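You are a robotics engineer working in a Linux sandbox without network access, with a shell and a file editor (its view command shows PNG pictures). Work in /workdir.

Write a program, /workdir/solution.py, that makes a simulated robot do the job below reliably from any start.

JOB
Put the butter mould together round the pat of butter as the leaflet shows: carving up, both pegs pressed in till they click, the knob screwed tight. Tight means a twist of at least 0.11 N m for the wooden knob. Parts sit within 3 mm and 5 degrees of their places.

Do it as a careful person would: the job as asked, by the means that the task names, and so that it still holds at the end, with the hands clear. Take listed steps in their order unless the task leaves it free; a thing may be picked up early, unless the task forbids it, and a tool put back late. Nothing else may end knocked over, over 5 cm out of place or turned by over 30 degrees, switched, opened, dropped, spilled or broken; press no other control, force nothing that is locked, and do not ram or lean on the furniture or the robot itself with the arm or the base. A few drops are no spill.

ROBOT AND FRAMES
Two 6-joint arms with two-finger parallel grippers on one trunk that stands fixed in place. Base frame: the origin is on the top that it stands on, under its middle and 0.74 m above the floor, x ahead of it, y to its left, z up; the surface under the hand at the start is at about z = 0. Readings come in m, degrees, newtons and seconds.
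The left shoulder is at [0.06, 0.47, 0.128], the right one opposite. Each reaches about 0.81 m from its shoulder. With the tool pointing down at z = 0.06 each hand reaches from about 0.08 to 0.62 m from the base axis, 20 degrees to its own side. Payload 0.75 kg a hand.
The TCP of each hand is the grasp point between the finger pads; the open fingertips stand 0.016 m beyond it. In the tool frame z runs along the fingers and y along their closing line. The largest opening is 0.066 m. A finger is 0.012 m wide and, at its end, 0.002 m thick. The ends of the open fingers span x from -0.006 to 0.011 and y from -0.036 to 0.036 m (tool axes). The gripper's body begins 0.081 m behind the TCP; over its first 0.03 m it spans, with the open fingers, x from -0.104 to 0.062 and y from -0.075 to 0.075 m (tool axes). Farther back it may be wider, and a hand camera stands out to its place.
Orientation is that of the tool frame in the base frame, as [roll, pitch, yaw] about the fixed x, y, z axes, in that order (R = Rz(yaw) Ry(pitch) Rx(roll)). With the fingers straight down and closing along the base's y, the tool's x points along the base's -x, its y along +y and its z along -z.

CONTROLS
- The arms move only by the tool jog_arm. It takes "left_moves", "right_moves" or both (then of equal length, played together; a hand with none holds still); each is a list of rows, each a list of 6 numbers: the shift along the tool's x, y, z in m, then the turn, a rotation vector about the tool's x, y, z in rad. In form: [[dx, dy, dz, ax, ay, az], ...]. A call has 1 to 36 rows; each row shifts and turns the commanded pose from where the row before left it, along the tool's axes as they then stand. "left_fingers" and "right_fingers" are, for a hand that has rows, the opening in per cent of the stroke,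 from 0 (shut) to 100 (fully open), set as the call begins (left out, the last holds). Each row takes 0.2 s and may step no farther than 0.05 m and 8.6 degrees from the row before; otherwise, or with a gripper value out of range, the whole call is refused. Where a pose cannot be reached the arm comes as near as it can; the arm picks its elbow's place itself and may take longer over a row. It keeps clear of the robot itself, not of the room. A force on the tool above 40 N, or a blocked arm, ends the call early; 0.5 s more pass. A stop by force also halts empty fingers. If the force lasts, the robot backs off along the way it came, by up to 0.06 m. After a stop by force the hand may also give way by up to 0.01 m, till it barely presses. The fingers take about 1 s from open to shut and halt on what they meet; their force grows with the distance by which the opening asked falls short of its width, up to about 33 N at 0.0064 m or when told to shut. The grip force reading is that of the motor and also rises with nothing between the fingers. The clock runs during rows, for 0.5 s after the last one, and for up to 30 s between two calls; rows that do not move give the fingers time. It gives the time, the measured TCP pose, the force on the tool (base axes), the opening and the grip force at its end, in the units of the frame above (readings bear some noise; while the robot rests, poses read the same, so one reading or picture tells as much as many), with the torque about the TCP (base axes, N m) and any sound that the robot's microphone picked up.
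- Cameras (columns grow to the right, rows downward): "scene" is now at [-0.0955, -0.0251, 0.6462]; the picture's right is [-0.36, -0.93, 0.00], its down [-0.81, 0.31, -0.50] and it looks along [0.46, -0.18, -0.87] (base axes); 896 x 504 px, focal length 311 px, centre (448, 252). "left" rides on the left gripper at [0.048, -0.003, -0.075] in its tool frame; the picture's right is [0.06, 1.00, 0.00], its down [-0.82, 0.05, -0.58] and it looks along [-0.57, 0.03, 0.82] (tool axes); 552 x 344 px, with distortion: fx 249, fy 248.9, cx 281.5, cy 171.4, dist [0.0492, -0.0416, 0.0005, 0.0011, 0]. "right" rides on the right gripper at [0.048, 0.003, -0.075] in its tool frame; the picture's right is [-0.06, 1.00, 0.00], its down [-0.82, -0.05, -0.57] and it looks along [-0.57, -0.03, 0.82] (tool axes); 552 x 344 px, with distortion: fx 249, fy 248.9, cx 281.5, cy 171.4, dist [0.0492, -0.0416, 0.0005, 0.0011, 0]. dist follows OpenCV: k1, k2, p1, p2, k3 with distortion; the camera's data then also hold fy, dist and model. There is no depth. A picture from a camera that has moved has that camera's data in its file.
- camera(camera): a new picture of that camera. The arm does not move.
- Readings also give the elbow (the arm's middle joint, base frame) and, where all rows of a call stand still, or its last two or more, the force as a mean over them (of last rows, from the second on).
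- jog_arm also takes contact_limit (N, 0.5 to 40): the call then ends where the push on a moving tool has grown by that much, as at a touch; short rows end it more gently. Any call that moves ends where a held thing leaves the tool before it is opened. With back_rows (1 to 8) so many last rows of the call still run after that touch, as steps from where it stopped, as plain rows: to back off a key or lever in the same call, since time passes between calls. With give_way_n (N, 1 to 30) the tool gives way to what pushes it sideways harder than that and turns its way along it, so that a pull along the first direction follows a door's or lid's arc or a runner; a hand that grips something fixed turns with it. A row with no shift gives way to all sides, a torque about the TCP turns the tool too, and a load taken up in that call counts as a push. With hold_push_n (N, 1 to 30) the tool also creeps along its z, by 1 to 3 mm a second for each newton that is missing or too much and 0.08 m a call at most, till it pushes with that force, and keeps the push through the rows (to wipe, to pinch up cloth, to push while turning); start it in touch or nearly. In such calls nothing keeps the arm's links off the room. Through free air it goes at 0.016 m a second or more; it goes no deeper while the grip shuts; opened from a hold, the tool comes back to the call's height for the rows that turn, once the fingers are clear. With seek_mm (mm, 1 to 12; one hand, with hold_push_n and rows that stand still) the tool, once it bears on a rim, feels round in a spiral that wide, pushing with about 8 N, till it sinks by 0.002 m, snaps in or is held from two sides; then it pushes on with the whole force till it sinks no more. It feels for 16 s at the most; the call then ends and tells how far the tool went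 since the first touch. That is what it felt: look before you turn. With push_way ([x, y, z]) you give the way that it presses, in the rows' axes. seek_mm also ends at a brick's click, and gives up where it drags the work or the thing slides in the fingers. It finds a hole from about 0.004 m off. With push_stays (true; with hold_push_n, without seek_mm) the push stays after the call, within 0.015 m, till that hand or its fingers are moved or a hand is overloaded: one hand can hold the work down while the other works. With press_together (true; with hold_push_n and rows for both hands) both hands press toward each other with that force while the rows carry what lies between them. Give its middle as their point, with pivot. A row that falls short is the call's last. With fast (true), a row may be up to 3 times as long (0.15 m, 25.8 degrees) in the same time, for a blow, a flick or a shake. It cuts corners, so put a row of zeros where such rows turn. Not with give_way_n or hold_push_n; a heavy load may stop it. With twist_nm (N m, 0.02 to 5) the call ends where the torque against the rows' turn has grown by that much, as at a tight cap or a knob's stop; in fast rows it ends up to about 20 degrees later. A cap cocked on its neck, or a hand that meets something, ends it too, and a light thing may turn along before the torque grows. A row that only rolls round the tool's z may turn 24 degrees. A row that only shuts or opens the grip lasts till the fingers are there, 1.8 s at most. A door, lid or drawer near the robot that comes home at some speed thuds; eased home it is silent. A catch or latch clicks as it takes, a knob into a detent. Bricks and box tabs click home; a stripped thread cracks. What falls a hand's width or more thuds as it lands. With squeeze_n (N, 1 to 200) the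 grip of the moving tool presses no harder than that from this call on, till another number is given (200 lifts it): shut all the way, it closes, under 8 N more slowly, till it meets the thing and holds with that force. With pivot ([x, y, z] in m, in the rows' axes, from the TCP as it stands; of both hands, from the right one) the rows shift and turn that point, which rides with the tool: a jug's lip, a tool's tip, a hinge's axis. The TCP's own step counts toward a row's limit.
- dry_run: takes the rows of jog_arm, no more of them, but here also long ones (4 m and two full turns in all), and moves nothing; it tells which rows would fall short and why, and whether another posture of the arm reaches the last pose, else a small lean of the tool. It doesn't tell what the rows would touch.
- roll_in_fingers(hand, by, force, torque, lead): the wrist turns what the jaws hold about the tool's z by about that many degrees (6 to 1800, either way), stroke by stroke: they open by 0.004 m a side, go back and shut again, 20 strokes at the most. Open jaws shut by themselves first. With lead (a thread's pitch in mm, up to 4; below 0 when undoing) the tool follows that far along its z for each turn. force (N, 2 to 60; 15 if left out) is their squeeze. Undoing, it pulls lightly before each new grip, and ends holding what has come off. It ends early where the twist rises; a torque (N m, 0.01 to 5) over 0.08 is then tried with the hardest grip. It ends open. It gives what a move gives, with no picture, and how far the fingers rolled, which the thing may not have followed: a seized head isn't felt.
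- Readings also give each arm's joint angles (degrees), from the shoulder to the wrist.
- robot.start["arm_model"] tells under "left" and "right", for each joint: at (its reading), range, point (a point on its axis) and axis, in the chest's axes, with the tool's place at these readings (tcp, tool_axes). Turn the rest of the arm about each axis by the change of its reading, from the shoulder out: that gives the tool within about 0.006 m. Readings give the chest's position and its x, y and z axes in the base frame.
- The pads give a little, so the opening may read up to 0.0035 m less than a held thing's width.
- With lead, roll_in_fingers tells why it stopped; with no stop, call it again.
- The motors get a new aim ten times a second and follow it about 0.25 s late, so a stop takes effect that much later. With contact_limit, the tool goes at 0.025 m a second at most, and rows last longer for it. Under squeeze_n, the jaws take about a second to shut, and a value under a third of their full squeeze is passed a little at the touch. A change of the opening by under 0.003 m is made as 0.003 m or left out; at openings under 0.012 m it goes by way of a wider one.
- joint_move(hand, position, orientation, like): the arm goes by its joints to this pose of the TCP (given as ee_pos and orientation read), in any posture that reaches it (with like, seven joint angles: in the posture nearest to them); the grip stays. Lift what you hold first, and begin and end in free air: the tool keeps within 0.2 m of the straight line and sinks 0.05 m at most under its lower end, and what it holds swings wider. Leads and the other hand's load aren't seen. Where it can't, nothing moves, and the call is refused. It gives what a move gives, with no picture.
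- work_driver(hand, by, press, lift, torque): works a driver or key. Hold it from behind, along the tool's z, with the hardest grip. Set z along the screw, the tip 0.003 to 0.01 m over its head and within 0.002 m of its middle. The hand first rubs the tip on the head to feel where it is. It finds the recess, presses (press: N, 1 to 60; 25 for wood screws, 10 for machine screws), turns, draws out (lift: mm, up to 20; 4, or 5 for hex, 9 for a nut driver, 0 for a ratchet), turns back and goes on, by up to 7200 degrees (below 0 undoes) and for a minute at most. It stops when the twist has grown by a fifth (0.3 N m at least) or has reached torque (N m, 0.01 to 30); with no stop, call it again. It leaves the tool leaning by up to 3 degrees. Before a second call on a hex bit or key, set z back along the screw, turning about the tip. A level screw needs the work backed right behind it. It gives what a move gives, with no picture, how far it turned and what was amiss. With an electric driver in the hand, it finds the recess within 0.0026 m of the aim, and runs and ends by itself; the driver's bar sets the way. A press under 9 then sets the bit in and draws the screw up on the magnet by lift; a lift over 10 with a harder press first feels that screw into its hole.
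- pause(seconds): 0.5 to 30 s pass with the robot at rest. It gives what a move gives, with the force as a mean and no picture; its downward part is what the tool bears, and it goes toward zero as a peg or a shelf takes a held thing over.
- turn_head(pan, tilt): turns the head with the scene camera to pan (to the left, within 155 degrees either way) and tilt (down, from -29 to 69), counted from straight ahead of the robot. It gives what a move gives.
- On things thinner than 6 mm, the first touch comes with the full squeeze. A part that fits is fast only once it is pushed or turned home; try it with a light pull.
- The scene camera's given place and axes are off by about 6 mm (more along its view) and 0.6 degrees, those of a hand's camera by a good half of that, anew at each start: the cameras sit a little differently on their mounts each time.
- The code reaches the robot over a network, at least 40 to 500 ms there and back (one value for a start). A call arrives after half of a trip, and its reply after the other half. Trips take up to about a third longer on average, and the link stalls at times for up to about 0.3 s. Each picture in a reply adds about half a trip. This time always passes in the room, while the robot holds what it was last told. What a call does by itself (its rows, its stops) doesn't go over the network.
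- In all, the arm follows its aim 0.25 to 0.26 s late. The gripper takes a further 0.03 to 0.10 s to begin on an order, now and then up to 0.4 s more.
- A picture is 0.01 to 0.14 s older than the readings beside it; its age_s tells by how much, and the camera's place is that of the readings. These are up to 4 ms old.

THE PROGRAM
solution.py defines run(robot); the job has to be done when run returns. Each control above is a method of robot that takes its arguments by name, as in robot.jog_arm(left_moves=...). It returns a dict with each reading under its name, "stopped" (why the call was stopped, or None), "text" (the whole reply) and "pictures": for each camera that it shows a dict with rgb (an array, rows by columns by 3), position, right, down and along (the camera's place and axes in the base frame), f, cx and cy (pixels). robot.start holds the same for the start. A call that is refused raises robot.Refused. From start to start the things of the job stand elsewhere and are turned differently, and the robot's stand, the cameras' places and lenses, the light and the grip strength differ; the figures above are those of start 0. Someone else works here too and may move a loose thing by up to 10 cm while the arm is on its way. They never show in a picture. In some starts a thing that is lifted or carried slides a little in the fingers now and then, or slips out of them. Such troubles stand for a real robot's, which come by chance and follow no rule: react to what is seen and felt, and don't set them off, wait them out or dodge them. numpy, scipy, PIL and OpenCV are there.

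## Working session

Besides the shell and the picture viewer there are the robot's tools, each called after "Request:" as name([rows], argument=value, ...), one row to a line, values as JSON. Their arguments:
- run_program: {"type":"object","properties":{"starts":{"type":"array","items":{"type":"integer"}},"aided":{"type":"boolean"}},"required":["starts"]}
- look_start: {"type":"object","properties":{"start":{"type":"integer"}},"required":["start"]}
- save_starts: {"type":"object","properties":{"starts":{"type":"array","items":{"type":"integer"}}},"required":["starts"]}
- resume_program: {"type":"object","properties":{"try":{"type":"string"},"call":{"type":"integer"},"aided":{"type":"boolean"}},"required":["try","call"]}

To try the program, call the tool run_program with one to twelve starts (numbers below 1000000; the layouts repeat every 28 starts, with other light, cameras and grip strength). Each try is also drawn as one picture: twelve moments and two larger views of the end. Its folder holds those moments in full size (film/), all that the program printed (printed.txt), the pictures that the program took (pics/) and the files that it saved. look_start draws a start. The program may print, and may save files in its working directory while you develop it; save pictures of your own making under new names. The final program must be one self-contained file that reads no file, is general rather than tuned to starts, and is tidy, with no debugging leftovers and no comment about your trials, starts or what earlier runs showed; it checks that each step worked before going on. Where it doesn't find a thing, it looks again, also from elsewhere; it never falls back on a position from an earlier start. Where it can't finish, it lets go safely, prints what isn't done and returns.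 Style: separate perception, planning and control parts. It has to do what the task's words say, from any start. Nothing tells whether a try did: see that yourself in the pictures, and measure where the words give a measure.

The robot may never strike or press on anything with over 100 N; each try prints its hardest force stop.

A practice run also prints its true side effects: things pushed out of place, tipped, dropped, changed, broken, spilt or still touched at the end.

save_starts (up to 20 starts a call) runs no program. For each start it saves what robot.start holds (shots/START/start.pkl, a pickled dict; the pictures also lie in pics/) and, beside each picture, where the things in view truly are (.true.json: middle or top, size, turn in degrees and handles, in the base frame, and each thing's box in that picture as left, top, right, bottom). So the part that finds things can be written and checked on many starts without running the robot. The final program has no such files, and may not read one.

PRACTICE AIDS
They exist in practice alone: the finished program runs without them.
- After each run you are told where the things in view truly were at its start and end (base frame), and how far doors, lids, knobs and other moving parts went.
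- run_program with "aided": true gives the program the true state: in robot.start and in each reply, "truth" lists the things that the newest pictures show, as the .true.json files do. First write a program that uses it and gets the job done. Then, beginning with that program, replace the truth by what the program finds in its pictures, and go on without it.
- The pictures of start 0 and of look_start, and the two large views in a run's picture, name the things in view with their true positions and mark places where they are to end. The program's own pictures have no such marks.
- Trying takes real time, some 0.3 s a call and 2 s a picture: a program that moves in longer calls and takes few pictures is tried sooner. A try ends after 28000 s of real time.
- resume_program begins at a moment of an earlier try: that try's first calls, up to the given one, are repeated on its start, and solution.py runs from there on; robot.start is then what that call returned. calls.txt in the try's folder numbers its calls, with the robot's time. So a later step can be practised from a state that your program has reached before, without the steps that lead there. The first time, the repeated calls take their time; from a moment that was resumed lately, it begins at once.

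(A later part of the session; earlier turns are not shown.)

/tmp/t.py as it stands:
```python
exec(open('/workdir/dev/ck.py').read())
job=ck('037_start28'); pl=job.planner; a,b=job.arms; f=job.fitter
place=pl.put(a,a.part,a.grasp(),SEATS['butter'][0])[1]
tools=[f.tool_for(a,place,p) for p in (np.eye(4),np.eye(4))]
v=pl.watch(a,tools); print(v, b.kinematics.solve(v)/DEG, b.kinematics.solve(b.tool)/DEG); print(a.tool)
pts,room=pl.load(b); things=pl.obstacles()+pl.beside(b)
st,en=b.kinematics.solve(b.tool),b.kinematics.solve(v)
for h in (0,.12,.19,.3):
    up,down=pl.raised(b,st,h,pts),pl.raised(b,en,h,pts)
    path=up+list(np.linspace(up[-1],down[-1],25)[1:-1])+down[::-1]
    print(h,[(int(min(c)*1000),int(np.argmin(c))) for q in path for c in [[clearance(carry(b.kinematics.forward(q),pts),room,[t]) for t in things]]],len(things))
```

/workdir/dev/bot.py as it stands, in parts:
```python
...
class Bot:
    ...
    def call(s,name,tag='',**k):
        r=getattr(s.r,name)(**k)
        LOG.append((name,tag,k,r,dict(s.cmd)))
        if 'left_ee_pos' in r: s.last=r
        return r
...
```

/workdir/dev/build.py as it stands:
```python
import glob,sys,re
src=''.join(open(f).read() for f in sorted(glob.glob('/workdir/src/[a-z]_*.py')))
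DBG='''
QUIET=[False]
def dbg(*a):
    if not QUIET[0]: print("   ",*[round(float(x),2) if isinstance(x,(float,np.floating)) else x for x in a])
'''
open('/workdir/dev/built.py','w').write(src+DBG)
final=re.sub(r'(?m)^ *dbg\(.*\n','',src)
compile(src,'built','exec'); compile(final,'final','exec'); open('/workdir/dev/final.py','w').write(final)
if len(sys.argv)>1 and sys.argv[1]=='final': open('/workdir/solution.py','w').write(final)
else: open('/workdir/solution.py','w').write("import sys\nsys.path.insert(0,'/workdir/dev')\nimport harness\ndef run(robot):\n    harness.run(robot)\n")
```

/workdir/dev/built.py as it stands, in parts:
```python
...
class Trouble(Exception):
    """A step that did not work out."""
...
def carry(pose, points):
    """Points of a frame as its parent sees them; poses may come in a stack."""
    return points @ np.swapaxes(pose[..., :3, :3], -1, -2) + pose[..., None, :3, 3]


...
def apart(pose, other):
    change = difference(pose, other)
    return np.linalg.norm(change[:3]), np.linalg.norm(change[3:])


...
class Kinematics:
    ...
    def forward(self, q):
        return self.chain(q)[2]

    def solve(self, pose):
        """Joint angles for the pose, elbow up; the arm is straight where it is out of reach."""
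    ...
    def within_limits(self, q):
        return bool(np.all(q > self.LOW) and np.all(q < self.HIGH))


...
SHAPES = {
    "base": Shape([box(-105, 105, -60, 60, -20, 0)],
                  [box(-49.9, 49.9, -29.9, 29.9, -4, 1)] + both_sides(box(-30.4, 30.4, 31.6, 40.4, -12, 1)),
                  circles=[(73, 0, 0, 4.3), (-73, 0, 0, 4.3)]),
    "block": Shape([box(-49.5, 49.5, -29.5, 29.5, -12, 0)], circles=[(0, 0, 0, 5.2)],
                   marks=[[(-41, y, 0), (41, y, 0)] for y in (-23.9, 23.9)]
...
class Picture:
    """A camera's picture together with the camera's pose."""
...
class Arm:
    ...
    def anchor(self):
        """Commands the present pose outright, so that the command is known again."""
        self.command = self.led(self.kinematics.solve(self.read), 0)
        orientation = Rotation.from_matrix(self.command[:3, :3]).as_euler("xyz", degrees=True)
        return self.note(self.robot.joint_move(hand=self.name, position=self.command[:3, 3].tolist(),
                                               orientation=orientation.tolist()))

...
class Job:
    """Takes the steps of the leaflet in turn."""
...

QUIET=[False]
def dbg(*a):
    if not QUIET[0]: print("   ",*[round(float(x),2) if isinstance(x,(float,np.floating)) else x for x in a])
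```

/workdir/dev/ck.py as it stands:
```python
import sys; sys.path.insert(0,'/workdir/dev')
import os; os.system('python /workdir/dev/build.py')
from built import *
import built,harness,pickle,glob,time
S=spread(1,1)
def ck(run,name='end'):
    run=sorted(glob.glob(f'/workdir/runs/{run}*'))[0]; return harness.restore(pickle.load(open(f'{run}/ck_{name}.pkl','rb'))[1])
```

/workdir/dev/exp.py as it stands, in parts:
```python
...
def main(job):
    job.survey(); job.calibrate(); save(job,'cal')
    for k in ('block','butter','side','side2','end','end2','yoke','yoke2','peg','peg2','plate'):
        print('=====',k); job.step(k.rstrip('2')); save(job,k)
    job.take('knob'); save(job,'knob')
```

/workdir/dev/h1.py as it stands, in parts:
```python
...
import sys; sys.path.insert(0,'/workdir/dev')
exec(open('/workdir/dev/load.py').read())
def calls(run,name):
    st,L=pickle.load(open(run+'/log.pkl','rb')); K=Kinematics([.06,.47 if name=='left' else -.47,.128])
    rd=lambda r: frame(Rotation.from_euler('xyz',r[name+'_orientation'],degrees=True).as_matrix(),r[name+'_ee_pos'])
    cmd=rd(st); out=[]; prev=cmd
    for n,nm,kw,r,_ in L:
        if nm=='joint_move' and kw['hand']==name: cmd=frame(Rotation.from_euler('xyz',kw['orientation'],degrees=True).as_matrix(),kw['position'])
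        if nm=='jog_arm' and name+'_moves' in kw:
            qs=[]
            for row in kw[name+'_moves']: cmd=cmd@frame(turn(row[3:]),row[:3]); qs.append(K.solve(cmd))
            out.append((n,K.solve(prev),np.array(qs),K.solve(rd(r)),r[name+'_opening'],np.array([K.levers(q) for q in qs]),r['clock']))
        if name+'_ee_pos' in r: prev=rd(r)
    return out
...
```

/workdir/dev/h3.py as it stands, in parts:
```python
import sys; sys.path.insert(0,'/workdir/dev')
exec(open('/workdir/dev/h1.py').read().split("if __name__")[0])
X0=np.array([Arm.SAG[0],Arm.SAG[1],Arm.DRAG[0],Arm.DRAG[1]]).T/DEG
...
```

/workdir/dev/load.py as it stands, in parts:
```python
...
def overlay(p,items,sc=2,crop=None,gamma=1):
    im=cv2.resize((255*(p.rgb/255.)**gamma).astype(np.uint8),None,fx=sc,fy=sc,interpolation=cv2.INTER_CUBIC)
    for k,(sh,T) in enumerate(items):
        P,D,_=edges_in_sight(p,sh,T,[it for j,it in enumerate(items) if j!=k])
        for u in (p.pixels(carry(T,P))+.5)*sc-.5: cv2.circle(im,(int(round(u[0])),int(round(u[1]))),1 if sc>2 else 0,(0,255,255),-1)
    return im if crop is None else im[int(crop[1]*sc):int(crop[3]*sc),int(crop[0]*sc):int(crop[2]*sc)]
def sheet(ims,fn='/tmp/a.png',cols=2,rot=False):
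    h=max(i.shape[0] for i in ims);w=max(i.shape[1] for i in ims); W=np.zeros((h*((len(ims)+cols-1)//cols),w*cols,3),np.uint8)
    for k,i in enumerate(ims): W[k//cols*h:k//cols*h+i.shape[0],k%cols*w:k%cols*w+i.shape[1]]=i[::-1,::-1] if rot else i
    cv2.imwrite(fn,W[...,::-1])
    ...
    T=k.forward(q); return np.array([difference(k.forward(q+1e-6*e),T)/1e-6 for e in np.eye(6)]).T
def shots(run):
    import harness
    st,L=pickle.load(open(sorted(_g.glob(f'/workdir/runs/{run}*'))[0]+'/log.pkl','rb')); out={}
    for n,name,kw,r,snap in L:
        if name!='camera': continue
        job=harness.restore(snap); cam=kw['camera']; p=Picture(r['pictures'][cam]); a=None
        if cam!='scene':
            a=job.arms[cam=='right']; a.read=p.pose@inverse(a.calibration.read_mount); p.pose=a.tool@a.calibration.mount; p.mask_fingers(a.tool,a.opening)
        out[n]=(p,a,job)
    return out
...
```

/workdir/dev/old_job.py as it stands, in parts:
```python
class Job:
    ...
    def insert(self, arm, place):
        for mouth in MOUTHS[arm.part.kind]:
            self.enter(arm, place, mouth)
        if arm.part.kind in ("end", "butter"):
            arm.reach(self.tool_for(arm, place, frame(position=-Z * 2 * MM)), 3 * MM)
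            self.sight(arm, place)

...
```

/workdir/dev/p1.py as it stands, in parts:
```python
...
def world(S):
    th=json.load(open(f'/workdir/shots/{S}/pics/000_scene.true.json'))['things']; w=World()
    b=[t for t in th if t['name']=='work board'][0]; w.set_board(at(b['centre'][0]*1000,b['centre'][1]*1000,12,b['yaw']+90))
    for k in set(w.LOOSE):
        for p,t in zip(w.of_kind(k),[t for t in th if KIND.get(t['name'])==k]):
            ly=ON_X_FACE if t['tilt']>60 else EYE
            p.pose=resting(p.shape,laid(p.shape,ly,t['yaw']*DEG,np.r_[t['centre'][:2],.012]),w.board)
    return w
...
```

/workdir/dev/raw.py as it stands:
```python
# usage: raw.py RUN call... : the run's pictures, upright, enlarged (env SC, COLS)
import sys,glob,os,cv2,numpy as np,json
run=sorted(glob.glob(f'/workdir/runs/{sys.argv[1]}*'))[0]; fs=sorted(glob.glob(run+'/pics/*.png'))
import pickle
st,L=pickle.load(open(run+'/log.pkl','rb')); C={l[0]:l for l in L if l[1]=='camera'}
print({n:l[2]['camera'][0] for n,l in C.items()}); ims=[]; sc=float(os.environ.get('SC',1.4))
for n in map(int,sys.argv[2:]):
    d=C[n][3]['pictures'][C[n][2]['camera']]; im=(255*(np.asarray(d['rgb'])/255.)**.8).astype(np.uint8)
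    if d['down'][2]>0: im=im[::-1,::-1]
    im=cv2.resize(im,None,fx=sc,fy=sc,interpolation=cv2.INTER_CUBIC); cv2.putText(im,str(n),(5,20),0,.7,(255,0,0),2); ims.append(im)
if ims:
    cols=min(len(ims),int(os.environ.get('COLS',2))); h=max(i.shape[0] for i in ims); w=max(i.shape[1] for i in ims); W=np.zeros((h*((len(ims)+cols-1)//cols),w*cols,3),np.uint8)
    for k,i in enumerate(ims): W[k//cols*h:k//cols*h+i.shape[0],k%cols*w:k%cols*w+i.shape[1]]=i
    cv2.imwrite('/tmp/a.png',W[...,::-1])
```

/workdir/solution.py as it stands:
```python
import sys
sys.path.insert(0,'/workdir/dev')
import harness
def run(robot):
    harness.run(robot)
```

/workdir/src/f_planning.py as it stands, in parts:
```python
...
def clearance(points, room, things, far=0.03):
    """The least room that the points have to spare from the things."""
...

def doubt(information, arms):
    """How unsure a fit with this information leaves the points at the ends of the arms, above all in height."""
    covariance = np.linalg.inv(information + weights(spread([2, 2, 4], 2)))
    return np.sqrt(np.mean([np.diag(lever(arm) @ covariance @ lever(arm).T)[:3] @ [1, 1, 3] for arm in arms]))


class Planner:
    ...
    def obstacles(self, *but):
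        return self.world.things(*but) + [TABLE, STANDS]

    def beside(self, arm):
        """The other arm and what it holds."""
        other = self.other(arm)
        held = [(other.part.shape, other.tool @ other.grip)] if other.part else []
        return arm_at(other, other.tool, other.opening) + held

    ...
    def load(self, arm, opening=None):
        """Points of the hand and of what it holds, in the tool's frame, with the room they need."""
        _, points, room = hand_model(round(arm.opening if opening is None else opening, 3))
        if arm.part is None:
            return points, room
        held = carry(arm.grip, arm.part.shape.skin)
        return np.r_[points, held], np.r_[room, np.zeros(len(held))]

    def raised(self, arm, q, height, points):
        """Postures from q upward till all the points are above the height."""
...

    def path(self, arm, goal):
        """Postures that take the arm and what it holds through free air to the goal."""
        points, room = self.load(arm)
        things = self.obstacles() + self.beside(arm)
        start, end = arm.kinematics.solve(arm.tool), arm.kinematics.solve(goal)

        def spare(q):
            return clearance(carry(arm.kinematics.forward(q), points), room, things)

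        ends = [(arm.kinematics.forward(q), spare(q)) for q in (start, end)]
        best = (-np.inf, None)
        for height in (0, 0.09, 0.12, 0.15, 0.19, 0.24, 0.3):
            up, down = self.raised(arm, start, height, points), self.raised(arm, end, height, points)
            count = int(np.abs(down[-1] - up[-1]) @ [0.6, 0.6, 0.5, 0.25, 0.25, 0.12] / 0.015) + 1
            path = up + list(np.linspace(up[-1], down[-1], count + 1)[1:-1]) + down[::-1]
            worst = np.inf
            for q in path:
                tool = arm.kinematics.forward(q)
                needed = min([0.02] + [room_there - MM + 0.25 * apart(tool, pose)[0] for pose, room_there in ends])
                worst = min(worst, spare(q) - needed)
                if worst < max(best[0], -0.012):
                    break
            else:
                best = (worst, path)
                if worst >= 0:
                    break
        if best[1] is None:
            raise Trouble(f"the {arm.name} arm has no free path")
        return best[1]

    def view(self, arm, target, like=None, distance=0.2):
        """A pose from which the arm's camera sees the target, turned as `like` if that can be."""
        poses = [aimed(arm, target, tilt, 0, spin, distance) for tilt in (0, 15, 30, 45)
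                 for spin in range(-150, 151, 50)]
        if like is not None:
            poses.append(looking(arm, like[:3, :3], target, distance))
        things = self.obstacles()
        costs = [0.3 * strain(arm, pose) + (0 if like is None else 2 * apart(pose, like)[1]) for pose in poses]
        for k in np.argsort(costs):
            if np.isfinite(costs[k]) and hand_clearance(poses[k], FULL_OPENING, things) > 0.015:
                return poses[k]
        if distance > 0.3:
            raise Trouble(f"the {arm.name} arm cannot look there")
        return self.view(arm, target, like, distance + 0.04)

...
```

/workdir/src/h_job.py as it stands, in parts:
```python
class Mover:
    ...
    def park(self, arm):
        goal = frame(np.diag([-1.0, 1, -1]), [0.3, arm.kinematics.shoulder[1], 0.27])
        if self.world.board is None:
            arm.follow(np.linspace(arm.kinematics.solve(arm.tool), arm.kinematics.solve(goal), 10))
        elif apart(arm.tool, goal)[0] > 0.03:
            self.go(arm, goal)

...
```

```bash
cd /workdir/src && cat > /tmp/sub.py <<'E'
def sub(fn,a,b,n=1):
    fn='/workdir/src/'+fn; s=open(fn).read(); assert s.count(a)>=1,(fn,a); open(fn,'w').write(s.replace(a,b,n))
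def between(fn,a,b,new):
    fn='/workdir/src/'+fn; s=open(fn).read(); i=s.index(a); j=s.index(b,i) if b else len(s); open(fn,'w').write(s[:i]+new+s[j:])
E
cp /tmp/sub.py /workdir/dev/sub.py
python - <<'E'
exec(open('/workdir/dev/sub.py').read())
between('f_planning.py','    def path(self, arm, goal):','    def view(self','''    def path(self, arm, goal):
        """Postures that take the arm and what it holds through free air to the goal."""
        points, room = self.load(arm)
        things = self.obstacles() + self.beside(arm)
        start, end = arm.kinematics.solve(arm.tool), arm.kinematics.solve(goal)
        ends = [(pose, clearance(carry(pose, points), room, things)) for pose in (arm.tool, goal)]

        def free(q):
            tool = arm.kinematics.forward(q)
            needed = min([margin] + [there - MM + 0.25 * apart(tool, pose)[0] for pose, there in ends])
            return clearance(carry(tool, points), room, things) > needed - (0.02 - margin) / 3

        for margin in (0.02, 0.008):
            for height in (0, 0.09, 0.12, 0.15, 0.19, 0.24, 0.3):
                up, down = self.raised(arm, start, height, points), self.raised(arm, end, height, points)
                path = up + postures_between(up[-1], down[-1]) + down[::-1]
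                if all(map(free, path)):
                    return path
            path = detour(start, end, lambda q: arm.kinematics.within_limits(q) and free(q))
            if path:
                return path
        raise Trouble(f"the {arm.name} arm has no free path")

''')
sub('f_planning.py','''def doubt(information''','''def travel(q, other):
    """About how far the hand moves between two postures."""
    return np.abs(q - other) @ [0.6, 0.6, 0.5, 0.25, 0.25, 0.12]


def postures_between(q, other):
    return list(np.linspace(q, other, int(travel(q, other) / 0.015) + 2)[1:-1])


def detour(start, end, free):
    """Postures round what blocks the straight way, from random trees that grow at both ends; None if there are none."""
    chance, trees = np.random.default_rng(0), ([[start]], [[end]])

    def linked(q, other):
        return all(map(free, postures_between(q, other)))

    for k in range(600):
        grown, other = trees[k % 2], trees[1 - k % 2]
        aim = start + (end - start) * chance.random() + chance.normal(size=6) * [15, 15, 20, 30, 25, 40] * DEG
        branch = min(grown, key=lambda b: travel(b[-1], aim))
        q = branch[-1] + (aim - branch[-1]) * min(1, 0.15 / travel(branch[-1], aim))
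        if free(q) and linked(branch[-1], q):
            grown.append(branch + [q])
            across = min(other, key=lambda b: travel(b[-1], q))
            if linked(q, across[-1]):
                corners, path = (grown[-1] + across[::-1])[::1 - 2 * (k % 2)], [start]
                while len(corners) > 1:
                    skip = next(n for n in range(len(corners) - 1, 0, -1) if n == 1 or linked(corners[0], corners[n]))
                    path += postures_between(corners[0], corners[skip]) + [corners[skip]]
                    corners = corners[skip:]
                return path
    return None


def doubt(information''')
sub('h_job.py','''        if self.world.board is None:
            arm.follow''','''        if self.world.board is None:
            arm.anchor()
            arm.follow''')
E
cat >> /tmp/t.py <<'E'
t=time.time(); p=pl.path(b,v); print(time.time()-t,len(p)); print(np.array([np.r_[q/DEG,b.kinematics.forward(q)[:3,3]*1000] for q in p[::8]]).round())
E
python /tmp/t.py | tail -18
```

```text
 [   9.  -21.  108.  -10.   89.    5.  322. -463.  251.]
 [  14.  -21.  110.  -15.   85.    7.  334. -456.  243.]
 [  19.  -20.  112.  -20.   81.    9.  347. -446.  236.]
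 [  23.  -20.  114.  -26.   76.   12.  358. -433.  231.]
 [  28.  -19.  116.  -31.   72.   14.  369. -416.  228.]
 [  33.  -19.  118.  -36.   68.   17.  378. -395.  225.]
 [  38.  -18.  120.  -41.   63.   19.  384. -371.  222.]
 [  42.  -18.  122.  -47.   59.   22.  386. -342.  220.]
 [  47.  -17.  124.  -52.   55.   24.  384. -311.  217.]
 [  52.  -17.  126.  -57.   50.   27.  377. -277.  214.]
 [  57.  -16.  128.  -63.   46.   29.  363. -243.  210.]
 [  62.  -15.  129.  -66.   44.   34.  342. -211.  200.]
 [  66.  -13.  131.  -70.   42.   40.  320. -189.  180.]
 [  69.  -11.  135.  -73.   39.   43.  301. -180.  148.]
 [  71.   -9.  139.  -76.   36.   46.  280. -175.  116.]
 [  72.   -7.  141.  -87.   35.   45.  277. -172.  108.]
 [  74.   -6.  142.  -96.   35.   46.  271. -156.  107.]
 [  76.   -3.  139.  -97.   33.   53.  255. -127.  103.]]
```

```bash
cd /workdir && python /tmp/t.py | tail -20 | head -2; python dev/build.py
```

```text
[[  -0.  -22.  104.    1.   98.   -0.  300. -470.  273.]
 [   4.  -22.  106.   -5.   93.    2.  311. -467.  261.]
```

Request:
run_program(starts=[28,29,32,33])

```text
start 28: the program did not end by itself; ended at 397 s after 160 calls; force stops 0; side effects: mould side1 is still touched; picture: runs/038_start28/film.png
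truly, at the start (base frame, m): butter mould base middle [0.315, -0.06, 0.022], turned -90.0 degrees; carved print block middle [0.235, 0.264, 0.018], turned 169.0 degrees; butter pat middle [0.385, 0.116, 0.034], turned 1.0 degrees; grooved side board middle [0.423, -0.295, 0.052], turned -90.0 degrees; grooved side board middle [0.487, -0.295, 0.052], turned -90.0 degrees; end board middle [0.295, -0.221, 0.043], turned -90.0 degrees; end board middle [0.295, -0.269, 0.043], turned -90.0 degrees; clamp yoke middle [0.19, -0.256, 0.023], turned 128.0 degrees; clamp yoke middle [0.272, -0.431, 0.029], turned 172.0 degrees; press plate middle [0.48, 0.14, 0.022], turned -90.0 degrees; locking peg middle [0.465, -0.032, 0.06], turned -90.0 degrees; locking peg middle [0.465, -0.088, 0.06], turned -90.0 degrees; wooden knob middle [0.401, 0.306, 0.028], turned -9.0 degrees; work board middle [0.38, -0.06, 0.024], turned -90.0 degrees; butter mould leaflet middle [0.645, 0.21, 0.133], turned -90.0 degrees
truly, at the end (base frame, m): butter mould base middle [0.314, -0.058, 0.022], turned -90.0 degrees; carved print block middle [0.313, -0.057, 0.034], turned 90.0 degrees; butter pat middle [0.312, -0.059, 0.06], turned -90.0 degrees; grooved side board middle [0.278, -0.057, 0.058], turned -90.0 degrees; grooved side board middle [0.358, -0.058, 0.071], turned 90.0 degrees; end board middle [0.295, -0.221, 0.043], turned -90.0 degrees; end board middle [0.295, -0.269, 0.043], turned -90.0 degrees; clamp yoke middle [0.19, -0.256, 0.023], turned 128.0 degrees; clamp yoke middle [0.272, -0.431, 0.029], turned 172.0 degrees; press plate middle [0.48, 0.14, 0.022], turned -90.0 degrees; locking peg middle [0.465, -0.032, 0.06], turned -90.0 degrees; locking peg middle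 [0.465, -0.088, 0.06], turned -90.0 degrees; wooden knob middle [0.401, 0.306, 0.028], turned -9.0 degrees; work board middle [0.38, -0.06, 0.024], turned -90.0 degrees; butter mould leaflet middle [0.645, 0.21, 0.133], turned -90.0 degrees
   0.05  0.19 -0.79 -0.11]
    stands [  4.42 -18.94   8.25  15.27   3.39  -0.48]
    sunk 1.92 of 5.0
    fits 0.65/39 0.83/132 0.82/392 0.77/266
    fuse [0.91 0.97 1.   0.98] [-0.83 -0.54  0.22 -0.06  0.04  0.  ]
    base [ 1.05 -0.29  1.07 -0.03 -0.29 -0.23]
    grip [ 0.79 -0.   -0.35  0.56 -0.09  0.  ]
    stands [  1.18 -19.53  14.1   18.02   3.19  -0.9 ]
    settle [-0.03  0.61 -1.29 -0.05 -0.   -0.06]
    settle [-0.05 -0.49  1.22  0.15 -0.09 -0.16]
    settle [ 0.06  0.42  1.82  0.16 -0.09 -0.05]
    read sunk 3.0
    fits 0.79/23 0.84/133 0.79/376 0.73/275
    fuse [0.91 0.95 0.98 0.91] [ 0.72 -0.83  2.41 -0.2  -0.99 -0.16]
    base [-1.55  0.25 -2.31  0.17  0.93  0.13]
    grip [-0.78 -0.01  0.55 -1.09 -1.34 -0.02]
    stands [  4.76 -17.86   7.58  14.63   3.71  -0.55]
    sunk 2.9 of 5.6
    read sunk 9.19
    fits 0.97/51 0.82/135 0.76/379 0.70/327
    fuse [0.98 0.9  0.99 0.95] [-0.64  0.3   0.2   0.11  0.11  0.01]
    base [ 1.3  -1.34  2.25 -0.35 -1.01 -0.14]
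    grip [ 1.22  0.03 -1.04  0.39  0.43  0.13]
    stands [ 0.65 -0.16  0.15 -0.53  0.    0.12]
    sunk 9.81 of 10.0
    fits 0.99/51 0.91/161 0.76/374 0.75/360
    fuse [0.99 0.98 1.   0.99] [-0.83  0.08  0.06  0.2   0.1  -0.03]
    base [ 0.23  0.22  0.11 -0.02 -0.05  0.04]
    SEATED side [-0.1  -0.13 -0.16 -0.14 -0.01  0.05]
[ck side call 137 t=335 real 220 robot 142]
===== side2
    confirm base 0.98 [-1.01  0.3   0.17  0.63  0.12  0.25]
    confirm plate 1.39 [-0.09 -0.18  0.06  0.12 -0.11  0.04]
    confirm yoke 1.1 [-0.02  0.03 -0.1  -0.02 -0.16  0.03]
    confirm yoke 1.06 [-0.09 -0.33  0.04  0.69  0.06  0.22]
    confirm knob 0.82 [ 0.03  0.01 -0.01 -0.05  0.03 -0.  ]
    ROUTE side 1.48 [('right', np.float64(-1.0))] False
    spot side 0.88 203 [-0.93  1.08 -0.29 -0.25  0.25  0.02]
    spot side 0.9 165 [ 0.44 -1.25 -0.81  0.05  0.17 -0.  ]
    settle [-1.32 -1.67 -0.51  0.03 -0.1   0.28]
    settle [-1.34 -0.65  0.28 -0.08  0.13 -0.2 ]
    settle [-0.43 -0.37 -0.41  0.03  0.02 -0.01]
    spot side 0.93 158 [ 0.25  0.53  0.43 -0.27 -0.44  0.03]
    settle [-0.51  0.68 -0.7  -0.08  0.2   0.23]
    shut 11.2 miss [ 0.69  0.51  0.7   0.19  0.08 -0.23]
    held 0.91 127 [ 1.76  0.51 -2.11 -0.13  0.7   0.28]
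    watch 25 1.09
    fits 0.91/77 0.86/130 0.78/544 0.88/419
    fuse [0.97 0.89 0.99 0.97] [0.17 0.27 0.56 0.25 0.67 0.07]
    base [-0.51 -0.02 -0.89  0.17 -0.44  0.05]
    grip [-0.32  0.06  0.54  0.31 -0.5   0.1 ]
    stands [ -1.3  -19.59  23.15  18.13  -3.12   0.68]

start 29: the program ran to its end; ended at 1148 s after 464 calls; force stops 0; side effects: none; picture: runs/038_start29/film.png
truly, at the start (base frame, m): butter mould base middle [0.265, -0.01, 0.022], turned -90.0 degrees; carved print block middle [0.188, 0.228, 0.018], turned -118.0 degrees; butter pat middle [0.33, 0.19, 0.034], turned -90.0 degrees; grooved side board middle [0.373, -0.245, 0.052], turned -90.0 degrees; grooved side board middle [0.437, -0.245, 0.052], turned -90.0 degrees; end board middle [0.245, -0.171, 0.043], turned -90.0 degrees; end board middle [0.245, -0.219, 0.043], turned -90.0 degrees; clamp yoke middle [0.149, -0.163, 0.017], turned 167.0 degrees; clamp yoke middle [0.176, -0.302, 0.029], turned -177.0 degrees; press plate middle [0.43, 0.19, 0.022], turned -90.0 degrees; locking peg middle [0.415, 0.018, 0.06], turned -90.0 degrees; locking peg middle [0.415, -0.038, 0.06], turned -90.0 degrees; wooden knob middle [0.432, 0.296, 0.028], turned -85.0 degrees; work board middle [0.33, -0.01, 0.024], turned -90.0 degrees; butter mould leaflet middle [0.595, 0.26, 0.133], turned -90.0 degrees
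truly, at the end (base frame, m): butter mould base middle [0.264, -0.008, 0.022], turned -90.0 degrees; butter pat middle [0.264, -0.008, 0.06], turned -90.0 degrees; grooved side board middle [0.228, -0.008, 0.058], turned -90.0 degrees; grooved side board middle [0.299, -0.008, 0.058], turned 90.0 degrees; end board middle [0.263, 0.046, 0.063], turned 90.0 degrees; end board middle [0.264, -0.062, 0.063], turned -90.0 degrees; clamp yoke middle [0.263, -0.081, 0.083], turned 90.0 degrees; clamp yoke middle [0.264, 0.065, 0.083], turned 90.0 degrees; press plate middle [0.429, 0.19, 0.022], turned -90.0 degrees; locking peg middle [0.264, 0.065, 0.068], turned -80.0 degrees; locking peg middle [0.263, -0.081, 0.068], turned -99.0 degrees; wooden knob middle [0.432, 0.296, 0.028], turned -85.0 degrees; butter mould leaflet middle [0.595, 0.26, 0.133], turned -90.0 degrees; work board middle [0.33, -0.01, 0.024], turned -90.0 degrees
  press 18 [-0.2  0.  12.6] [-1.52  1.08  0.4   0.71  0.35 -0.05] snap
    fits 0.80/409 0.88/92 0.72/451 0.89/54
    fuse [1.   0.98 1.   0.99] [-1.63  0.57  0.81  0.01  0.36  0.21]
    base [-0.01 -0.75 -0.62  0.06  0.06 -0.15]
    SEATED peg [ 0.2   1.    0.81 -0.3   0.24  0.14]
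[ck peg2 call 449 t=1112 real 1584 robot 628]
===== plate
    confirm base 0.91 [ 0.27  0.87 -0.15 -0.38  0.41 -0.01]
    confirm plate 1.34 [-2.07 -2.   -0.21 -0.31  0.15  0.  ]
    confirm knob 0.78 [ 0.83  1.44 -0.01 -0.   -0.06 -0.  ]
    ROUTE plate 3.29 [('left', np.float64(-1.0))] False
    spot plate 0.99 128 [-0.68 -2.    1.13 -0.73 -0.34 -0.26]
    spot plate 0.99 126 [-0.44  0.37  0.45  0.24  0.16  0.05]
    settle [-1.06  0.81  0.3   0.27  0.16 -0.24]
    settle [ 0.02  0.48  0.41  0.17 -0.06  0.05]
    spot plate 0.99 126 [-0.13 -0.01 -0.03 -0.15 -0.1  -0.05]
    settle [ 0.49 -0.14 -1.1   0.04 -0.09  0.1 ]
    shut 57.2 miss [ 0.14  0.49  1.11  0.09  0.04 -0.1 ]
Traceback (most recent call last):
  File "/workdir/dev/harness.py", line 37, in run
    try: exp.main(job)
         ~~~~~~~~^^^^^
  File "/workdir/dev/exp.py", line 9, in main
    print('=====',k); job.step(k.rstrip('2')); save(job,k)
                      ~~~~~~~~^^^^^^^^^^^^^^^
  File "/workdir/dev/built.py", line 1994, in step
    self.fitter.fit(*self.take(kind))
                     ~~~~~~~~~^^^^^^
  File "/workdir/dev/built.py", line 1985, in take
    self.mover.fetch(arm, route.part, grasp)
    ~~~~~~~~~~~~~~~~^^^^^^^^^^^^^^^^^^^^^^^^
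  File "/workdir/dev/built.py", line 1771, in fetch
    arm.reach(shifted(arm.tool, Z * (self.planner.lift_of(part, part.pose) + 0.01)))
    ~~~~~~~~~^^^^^^^^^^^^^^^^^^^^^^^^^^^^^^^^^^^^^^^^^^^^^^^^^^^^^^^^^^^^^^^^^^^^^^^
  File "/workdir/dev/built.py", line 1701, in reach
    return self.trace(line(self.tool, goal, step), **options)
           ~~~~~~~~~~^^^^^^^^^^^^^^^^^^^^^^^^^^^^^^^^^^^^^^^^
  File "/workdir/dev/built.py", line 1697, in trace
    return self.run([self.calibration.read_angles(self.kinematics.solve(tool)) for tool in tools], **options)
           ~~~~~~~~^^^^^^^^^^^^^^^^^^^^^^^^^^^^^^^^^^^^^^^^^^^^^^^^^^^^^^^^^^^^^^^^^^^^^^^^^^^^^^^^^^^^^^^^^^
  File "/workdir/dev/built.py", line 1680, in run
    raise Trouble(f"the {self.name} arm was stopped: {reply['stopped']}")
built.Trouble: the left arm was stopped: stopped in row 7 (left hand): the held thing left the tool; the commanded pose is now the measured one
[ck end call 464 t=1148 real 1600 robot 641]

start 32: the simulator could not run this start; take another

start 33: the program did not end by itself; ended at 486 s after 219 calls; force stops 0; side effects: mould end1 is still touched; picture: runs/038_start33/film.png
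truly, at the start (base frame, m): butter mould base middle [0.315, -0.01, 0.022], turned -90.0 degrees; carved print block middle [0.217, 0.21, 0.017], turned -18.0 degrees; butter pat middle [0.397, 0.163, 0.034], turned 74.0 degrees; grooved side board middle [0.423, -0.245, 0.052], turned -90.0 degrees; grooved side board middle [0.487, -0.245, 0.052], turned -90.0 degrees; end board middle [0.295, -0.171, 0.043], turned -90.0 degrees; end board middle [0.295, -0.219, 0.043], turned -90.0 degrees; clamp yoke middle [0.3, -0.29, 0.029], turned -90.0 degrees; clamp yoke middle [0.185, -0.152, 0.017], turned 15.0 degrees; press plate middle [0.48, 0.19, 0.022], turned -90.0 degrees; locking peg middle [0.465, 0.018, 0.06], turned -90.0 degrees; locking peg middle [0.465, -0.038, 0.06], turned -90.0 degrees; wooden knob middle [0.428, 0.356, 0.028], turned 117.0 degrees; work board middle [0.38, -0.01, 0.024], turned -90.0 degrees; butter mould leaflet middle [0.645, 0.259, 0.133], turned -90.0 degrees
truly, at the end (base frame, m): butter mould base middle [0.313, -0.009, 0.022], turned -90.0 degrees; carved print block middle [0.313, -0.009, 0.034], turned -90.0 degrees; butter pat middle [0.313, -0.009, 0.06], turned 90.0 degrees; grooved side board middle [0.277, -0.009, 0.058], turned -90.0 degrees; grooved side board middle [0.349, -0.008, 0.058], turned 90.0 degrees; end board middle [0.295, -0.171, 0.043], turned -90.0 degrees; end board middle [0.313, -0.066, 0.139], turned -88.0 degrees; clamp yoke middle [0.3, -0.29, 0.029], turned -90.0 degrees; clamp yoke middle [0.185, -0.152, 0.017], turned 15.0 degrees; press plate middle [0.48, 0.19, 0.022], turned -90.0 degrees; locking peg middle [0.465, 0.018, 0.06], turned -90.0 degrees; locking peg middle [0.465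, -0.038, 0.06], turned -90.0 degrees; wooden knob middle [0.428, 0.356, 0.028], turned 117.0 degrees; work board middle [0.38, -0.01, 0.024], turned -90.0 degrees
 -0.08  0.08]
    stands [ -2.19 -20.72  14.23  17.84  -3.11   0.95]
    settle [-1.19  0.49 -0.12 -0.02  0.07  0.25]
    read sunk -0.44
    fits 0.84/121 0.70/98 0.76/432 0.81/324
    fuse [0.96 0.86 0.98 0.99] [ 0.78 -0.29  1.01 -0.08  0.19  0.16]
    base [-0.06  0.1  -0.02  0.05 -0.09  0.02]
    grip [-0.11 -0.01  0.15  0.1  -0.01 -0.11]
    stands [ -4.65 -21.35  10.09  14.07  -2.77   0.74]
    sunk 0.12 of 4.5
    fits 0.80/140 0.68/98 0.77/432 0.81/317
    fuse [0.98 0.79 0.99 0.99] [ 0.68 -0.53  0.9  -0.09  0.1   0.09]
    base [0.11 0.21 0.12 0.01 0.09 0.05]
    grip [ 0.01  0.03 -0.04 -0.01  0.03 -0.04]
    stands [ -0.64 -19.72  14.83  17.58  -2.9    1.44]
    settle [-1.68  0.87 -1.8  -0.08  0.25 -0.09]
    settle [-0.27  0.24 -1.08  0.11  0.04 -0.07]
    settle [-0.99 -0.42 -1.4  -0.08  0.23  0.11]
    read sunk 4.48
    fits 0.94/69 0.70/98 0.77/429 0.82/372
    fuse [0.95 0.86 0.99 0.97] [ 0.92 -1.3   1.26  0.03  0.06  0.14]
    base [-0.21  0.76 -0.3  -0.08 -0.01 -0.03]
    grip [-0.9  -0.02  0.53  0.1   0.18  0.03]
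    stands [ -2.9  -18.1    5.4   14.65  -2.36   0.47]
    sunk 4.46 of 5.0
    read sunk 9.81
    fits 0.98/37 0.58/98 0.79/393 0.84/286
    fuse [0.96 0.9  0.99 0.99] [ 1.21 -1.74  1.08  0.1  -0.14  0.21]
    base [ 0.05  0.53  0.45 -0.07  0.17 -0.05]
    grip [-0.64 -0.08  0.82 -0.47 -0.07  0.19]
    stands [ 0.2  -0.15 -0.8   0.21 -0.17  0.26]
    sunk 10.9 of 10.0
    fits 0.88/81 0.69/149 0.77/399 0.80/422
    fuse [0.91 0.98 0.98 0.98] [ 1.16 -0.24  1.24 -0.01 -0.03  0.1 ]
    base [ 0.03 -1.56 -0.33  0.08 -0.08  0.11]
    SEATED side [ 0.26 -0.2  -0.7   0.25 -0.06  0.22]
[ck side2 call 198 t=433 real 343 robot 214]
===== end
    confirm base 0.84 [ 0.27 -0.    0.27  0.2   0.09 -0.22]
    confirm plate 1.39 [-0.2   0.05 -0.    0.31  0.02  0.13]
    confirm yoke 1.1 [-0.03  0.19 -0.    0.03 -0.26 -0.03]
    confirm yoke 1.03 [ 0.06  0.16 -0.06 -0.17 -0.15  0.08]
    confirm knob 0.81 [-0.04  0.08 -0.01 -0.04 -0.11 -0.  ]
    ROUTE end 1.18 [('right', np.float64(-1.0))] False
    spot end 0.97 102 [-1.55 -0.65 -0.18 -0.02 -0.15  0.12]
    spot end 0.95 130 [-0.08  0.34 -0.79 -0.13 -0.9   0.12]
    settle [-0.56 -0.66 -1.39  0.09  0.03 -0.15]
    spot end 0.97 106 [ 0.01  0.06  0.06  0.01  0.04 -0.11]
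    settle [ 0.84 -0.19 -1.37 -0.06 -0.1  -0.29]
    settle [-0.04  0.22 -1.04  0.13 -0.01  0.11]
    shut 6.7 miss [ 0.22  0.06  1.04 -0.01 -0.13 -0.11]
    held 0.8 63 [ 0.96 -0.62 -4.23  0.07  0.87 -0.3 ]
    watch 50 1.21
```

```bash
cd /workdir; free -m; df -h . | tail -1; ls -la runs/038_start29 runs/038_start28 | head -50; du -sh runs; cat /sys/fs/cgroup/memory.max /sys/fs/cgroup/memory.events 2>/dev/null
```

```text
               total        used        free      shared  buff/cache   available
Mem:            3984         326        3575          13         304        3657
Swap:              0           0           0
/dev/vda        252G  9.2G   72G  12% /
runs/038_start28:
total 56432
drwxr-xr-x  4 agent agent     4096 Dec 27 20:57 .
drwxr-xr-x 53 agent agent     4096 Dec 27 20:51 ..
-rw-r--r--  1 agent agent     3011 Jan  1  1970 calls.txt
-rw-r--r--  1 agent agent 15202577 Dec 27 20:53 ck_block.pkl
-rw-r--r--  1 agent agent 13683578 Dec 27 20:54 ck_butter.pkl
-rw-r--r--  1 agent agent 12163677 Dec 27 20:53 ck_cal.pkl
-rw-r--r--  1 agent agent 15203287 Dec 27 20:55 ck_side.pkl
drwxr-xr-x  2 agent agent     4096 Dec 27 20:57 film
-rw-r--r--  1 agent agent  1490176 Jan  1  1970 film.png
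drwxr-xr-x  2 agent agent     4096 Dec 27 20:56 pics
-rw-r--r--  1 agent agent     9475 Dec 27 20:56 printed.txt
-rw-r--r--  1 agent agent       99 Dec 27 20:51 solution.py

runs/038_start29:
total 2802076
drwxr-xr-x  4 agent agent       4096 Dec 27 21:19 .
drwxr-xr-x 53 agent agent       4096 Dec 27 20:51 ..
-rw-r--r--  1 agent agent       9066 Jan  1  1970 calls.txt
-rw-r--r--  1 agent agent   15202899 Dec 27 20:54 ck_block.pkl
-rw-r--r--  1 agent agent   13683900 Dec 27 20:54 ck_butter.pkl
-rw-r--r--  1 agent agent   12163999 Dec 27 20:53 ck_cal.pkl
-rw-r--r--  1 agent agent   13685543 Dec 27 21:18 ck_end.pkl
-rw-r--r--  1 agent agent   15204086 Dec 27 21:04 ck_end2.pkl
-rw-r--r--  1 agent agent   15204566 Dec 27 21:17 ck_peg.pkl
-rw-r--r--  1 agent agent   15204732 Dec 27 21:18 ck_peg2.pkl
-rw-r--r--  1 agent agent   15203609 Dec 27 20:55 ck_side.pkl
-rw-r--r--  1 agent agent   15203768 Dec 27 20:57 ck_side2.pkl
-rw-r--r--  1 agent agent   15204246 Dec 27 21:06 ck_yoke.pkl
-rw-r--r--  1 agent agent   15204405 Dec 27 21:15 ck_yoke2.pkl
drwxr-xr-x  2 agent agent       4096 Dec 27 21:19 film
-rw-r--r--  1 agent agent    1418312 Jan  1  1970 film.png
-rw-r--r--  1 agent agent 2706632564 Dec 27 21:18 log.pkl
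drwxr-xr-x  2 agent agent      16384 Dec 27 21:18 pics
-rw-r--r--  1 agent agent      30004 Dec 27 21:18 printed.txt
-rw-r--r--  1 agent agent         99 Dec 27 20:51 solution.py
7.7G	runs
```

```bash
cd /workdir && cat > dev/harness.py <<'E'
import pickle,time,os,traceback,importlib,io,sys,cv2,numpy as np
np.set_printoptions(precision=2,suppress=True,linewidth=200)
import built
def packed(r):
    r=dict(r); r.pop('truth',None)
    if r.get('pictures'): r['pictures']={k:{**d,'rgb':cv2.imencode('.png',np.asarray(d['rgb']))[1]} for k,d in r['pictures'].items()}
    return r
def unpacked(r):
    for d in (r.get('pictures') or {}).values(): d['rgb']=cv2.imdecode(d['rgb'],-1)
    return r
def read_log(run):
    f=open(run+'/log.pkl','rb'); st=unpacked(pickle.load(f)); L=[]
    try:
        while True: L.append(pickle.load(f))
    except (EOFError,pickle.UnpicklingError): return st,L
class Proxy:
    """Counts and logs the calls."""
    def __init__(s,robot,n=0):
        s.r=robot; s.n=n; s.start=robot.start; s.Refused=robot.Refused; s.clock=robot.start.get('clock',0); s.job=None; s.real=0
        s.log=open('log.pkl','wb'); pickle.dump(packed(robot.start),s.log)
    def __getattr__(s,name):
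        if name.startswith('__'): raise AttributeError(name)
        def f(**k):
            t=time.time(); r=getattr(s.r,name)(**k); s.n+=1; built.CALL[0]=s.n; s.clock=r.get('clock',s.clock); s.real+=time.time()-t
            s.last=r; s.dt=time.time()-t
            if r.get('stopped') or r.get('heard'): built.dbg('EVENT',name,r.get('stopped'),r.get('heard'))
            pickle.dump((s.n,name,k,packed(r),snapshot(s.job) if name=='camera' else None),s.log); s.log.flush(); return r
        return f
def bare(d):
    p=built.Picture.__new__(built.Picture); p.__dict__.update(d); p.clear=cv2.imdecode(d['clear'],-1); return p
class P(pickle.Pickler):
    def persistent_id(s,o):
        if isinstance(o,Proxy): return 'robot'
        if isinstance(o,built.Shape):
            for k,v in built.SHAPES.items():
                if v is o: return k
    def reducer_override(s,o):
        if isinstance(o,built.Picture): return bare,({**{k:getattr(o,k) for k in('focal','centre','distortion','pose')},'clear':cv2.imencode('.png',o.clear)[1]},)
        return NotImplemented
class U(pickle.Unpickler):
    robot=None
    def persistent_load(s,k): return s.robot if k=='robot' else built.SHAPES[k]
def snapshot(job):
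    b=io.BytesIO(); P(b).dump(job); return b.getvalue()
def restore(data,robot=None):
    u=U(io.BytesIO(data)); u.robot=robot; return u.load()
def save(job,name):
    pickle.dump((job.robot.n,snapshot(job)),open(f'ck_{name}.pkl','wb')); built.dbg(f'[ck {name} call {job.robot.n} t={job.robot.clock:.0f} real {time.time()-T0:.0f} robot {job.robot.real:.0f} cpu {time.process_time():.0f}]')
def run(robot):
    global T0; T0=time.time()
    import exp
    p=Proxy(robot); built.OUT[0]=open('dbg.txt','w',buffering=1)
    if exp.RESUME:
        p.n,data=pickle.load(open(f'/workdir/runs/{exp.RESUME[0]}/ck_{exp.RESUME[1]}.pkl','rb')); job=restore(data,p)
    else: job=built.Job(p)
    p.job=job
    try: exp.main(job)
    except BaseException as e:
        traceback.print_exc(file=built.OUT[0]); print('EXC',repr(e),[f'{f.name}:{f.lineno}' for f in traceback.extract_tb(e.__traceback__)[2:]])
    finally:
        save(job,'last'); print(f'[last call {p.n} real {time.time()-T0:.0f}]')
E
python - <<'E'
s=open('/workdir/dev/build.py').read()
s=s.replace('''QUIET=[False]
def dbg(*a):
    if not QUIET[0]: print("   ",*[round(float(x),2) if isinstance(x,(float,np.floating)) else x for x in a])''','''QUIET=[False]; OUT=[None]; CALL=[0]
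def dbg(*a):
    if not QUIET[0]: print(CALL[0],*[round(float(x),2) if isinstance(x,(float,np.floating)) else x for x in a],file=OUT[0])''')
open('/workdir/dev/build.py','w').write(s)
s=open('/workdir/dev/load.py').read()
s=s.replace("st,L=pickle.load(open(sorted(_g.glob(f'/workdir/runs/{run}*'))[0]+'/log.pkl','rb')); out={}","st,L=harness.read_log(sorted(_g.glob(f'/workdir/runs/{run}*'))[0]); out={}")
s=s.replace("def shots(run):","def shots(run,which=None):").replace("        if name!='camera': continue\n","        if name!='camera' or (which and n not in which): continue\n        harness.unpacked(r)\n")
open('/workdir/dev/load.py','w').write(s)
s=open('/workdir/dev/h1.py').read()
s=s.replace("st,L=pickle.load(open(run+'/log.pkl','rb'))","import harness; st,L=harness.read_log(run)"); open('/workdir/dev/h1.py','w').write(s)
s=open('/workdir/dev/raw.py').read()
s=s.replace("st,L=pickle.load(open(run+'/log.pkl','rb'))","sys.path.insert(0,'/workdir/dev'); import harness; st,L=harness.read_log(run)").replace("print({n:l[2]['camera'][0] for n,l in C.items()}); ","").replace("d=C[n][3]['pictures']","d=harness.unpacked(C[n][3])['pictures']"); open('/workdir/dev/raw.py','w').write(s)
open('/workdir/dev/show.py','w').write('''# usage: show.py RUN call... : overlays of the world model as before that picture
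import sys; sys.path.insert(0,'/workdir/dev')
exec(open('/workdir/dev/load.py').read()); import harness,built
ims=[]; sc=float(os.environ.get('SC',1.4))
for n,(p,a,job) in shots(sys.argv[1],list(map(int,sys.argv[2:]))).items():
    items=job.world.things()+[(b.part.shape,b.tool@b.grip) for b in job.arms if b.part]
    im=overlay(p,[(s,T) for s,T in items if hasattr(s,'outline')],sc,gamma=.8)
    if a: im[cv2.resize(cv2.morphologyEx(p.clear,cv2.MORPH_GRADIENT,np.ones((2,2))),im.shape[1::-1],interpolation=0)>0]=(255,0,255)
    cv2.putText(im,str(n),(5,20),0,.7,(255,0,0),2); ims.append(im)
sheet(ims,cols=min(2,len(ims)))
''')
s=open('/workdir/dev/ck.py').read().replace("name='end'","name='last'"); open('/workdir/dev/ck.py','w').write(s)
E
rm runs/038_start29/log.pkl; find runs -name log.pkl -size +100M -delete; tail -5 runs/038_start29/calls.txt | cut -c1-300; grep -E "SEATED|sunk .* of|=====|peg \(|press|ROUTE|^\[ck" runs/038_start29/printed.txt | grep -v read | cut -c1-130
```

```text
460 1139.9 s camera
461 1142.1 s jog_arm
462 1143.9 s jog_arm
463 1146.5 s jog_arm
464 1147.5 s joint_move
[ck cal call 33 t=120 real 94 robot 45]
===== block
    ROUTE block 1.53 [('left', np.float64(-1.0))] False
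    sunk 4.01 of 3.85
    sunk 4.04 of 4.0
    SEATED block [-0.34  0.52 -0.02 -0.1   0.05 -0.12]
[ck block call 64 t=179 real 138 robot 81]
===== butter
    ROUTE butter 0.3 [('left', np.float64(-1.0))] False
    SEATED butter [ 2.19  0.07  0.16 -0.26 -0.01 -0.27]
[ck butter call 96 t=248 real 180 robot 115]
===== side
    ROUTE side 0.84 [('right', np.float64(-1.0))] False
    sunk 3.57 of 5.0
    sunk 10.27 of 10.0
    SEATED side [-0.13 -0.43 -0.23  0.12  0.1   0.07]
[ck side call 132 t=328 real 231 robot 154]
===== side2
    ROUTE side 1.62 [('right', np.float64(-0.98))] False
    sunk 5.03 of 5.0
    sunk 10.0 of 10.0
    SEATED side [ 0.09 -0.69 -0.22 -0.1   0.   -0.13]
[ck side2 call 165 t=417 real 328 robot 197]
===== end
    ROUTE end 1.24 [('right', np.float64(-1.0))] False
    sunk 4.12 of 5.0
    sunk 12.47 of 14.0
    SEATED end [ 0.11 -0.09 -0.7  -0.26  0.11  0.02]
[ck end call 200 t=547 real 723 robot 279]
===== end2
    ROUTE end 1.75 [('right', np.float64(-1.0))] False
    sunk 4.64 of 5.0
    sunk 10.53 of 14.0
    SEATED end [ 0.02 -0.69 -0.1  -0.76  0.8   0.25]
[ck end2 call 235 t=631 real 779 robot 323]
===== yoke
    ROUTE yoke 1.82 [('right', np.float64(-1.0))] False
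    sunk 7.94 of 5.0
    sunk 12.47 of 12.0
    sunk 2.89 of 5.0
    sunk 7.39 of 8.0
    SEATED yoke [-0.34  0.58  0.03 -0.05  0.41 -0.1 ]
[ck yoke call 281 t=729 real 849 robot 377]
===== yoke2
    ROUTE yoke 3.76 [('right', np.float64(-0.98))] False
    sunk 1.73 of 5.0
    sunk 2.65 of 5.6
    sunk 9.97 of 12.0
    sunk 2.86 of 5.0
    sunk 7.12 of 8.0
    SEATED yoke [-0.38 -0.07  0.24  0.13 -0.54  0.23]
[ck yoke2 call 338 t=872 real 1390 robot 457]
===== peg
    ROUTE peg 0.59 [('right', np.float64(-0.98))] False
    peg (0, 0) [ 0.03 -0.33 74.09  0.18 -0.15  0.09] [-0.5 -1.6 -1.8]
    peg (0, 0) [ 2.4   1.6  13.09  0.89 -0.44 -0.09] [-1.5 -3.5  8.5]
    peg (0, 0) [ 1.97  1.38 13.05  1.24 -0.43 -0.24] [-1.  -3.7  7.1]
    peg (1, 0) [ 1.97  2.03 12.99  1.45 -0.5  -0.08] [ 0.7 -0.7  4.4]
    peg (-1, 0) [-0.76  0.57  7.03  0.54 -0.29 -0.03] [2.6 2.8 4.7]
    press 9 [ 1.5  2.9 10.6] [ 0.21  0.56  5.7   0.43 -0.07  0.01] 
    press 12 [ 0.2  1.2 11.4] [ 0.12 -0.04  5.09  0.21 -0.03 -0.01] 
    press 15 [-0.8 -1.6 13.9] [ 0.33 -0.43  4.29 -0.07 -0.06  0.03] 
    press 18 [ 3.3  6.2 15.3] [-0.34 -1.53  0.33 -0.61  0.22  0.01] snap
    SEATED peg [-1.61 -1.84  0.68  0.59 -1.05  0.03]
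[ck peg call 404 t=1015 real 1510 robot 564]
===== peg2
    ROUTE peg 0.77 [('left', np.float64(-0.94))] False
    peg (0, 0) [-0.28  0.84 75.27 -0.2  -0.17 -0.3 ] [-3.3  5.2 -3.7]
    peg (0, 0) [ 0.95 -2.35  7.54 -0.56 -0.43 -0.09] [ 1.  -0.6  1.9]
    press 9 [ 0.2 -0.9  9.1] [-0.62 -1.05  6.27 -0.42 -0.1   0.06] 
    press 12 [ 0.8 -1.  12.2] [-0.72 -0.94  5.25 -0.34 -0.02 -0.04] 
    press 15 [-0.1  0.3 13.2] [-0.49 -0.16  4.67 -0.07 -0.16 -0.04] 
    press 18 [-0.2  0.  12.6] [-1.52  1.08  0.4   0.71  0.35 -0.05] snap
    SEATED peg [ 0.2   1.    0.81 -0.3   0.24  0.14]
[ck peg2 call 449 t=1112 real 1584 robot 628]
===== plate
    ROUTE plate 3.29 [('left', np.float64(-1.0))] False
    print('=====',k); job.step(k.rstrip('2')); save(job,k)
[ck end call 464 t=1148 real 1600 robot 641]
```

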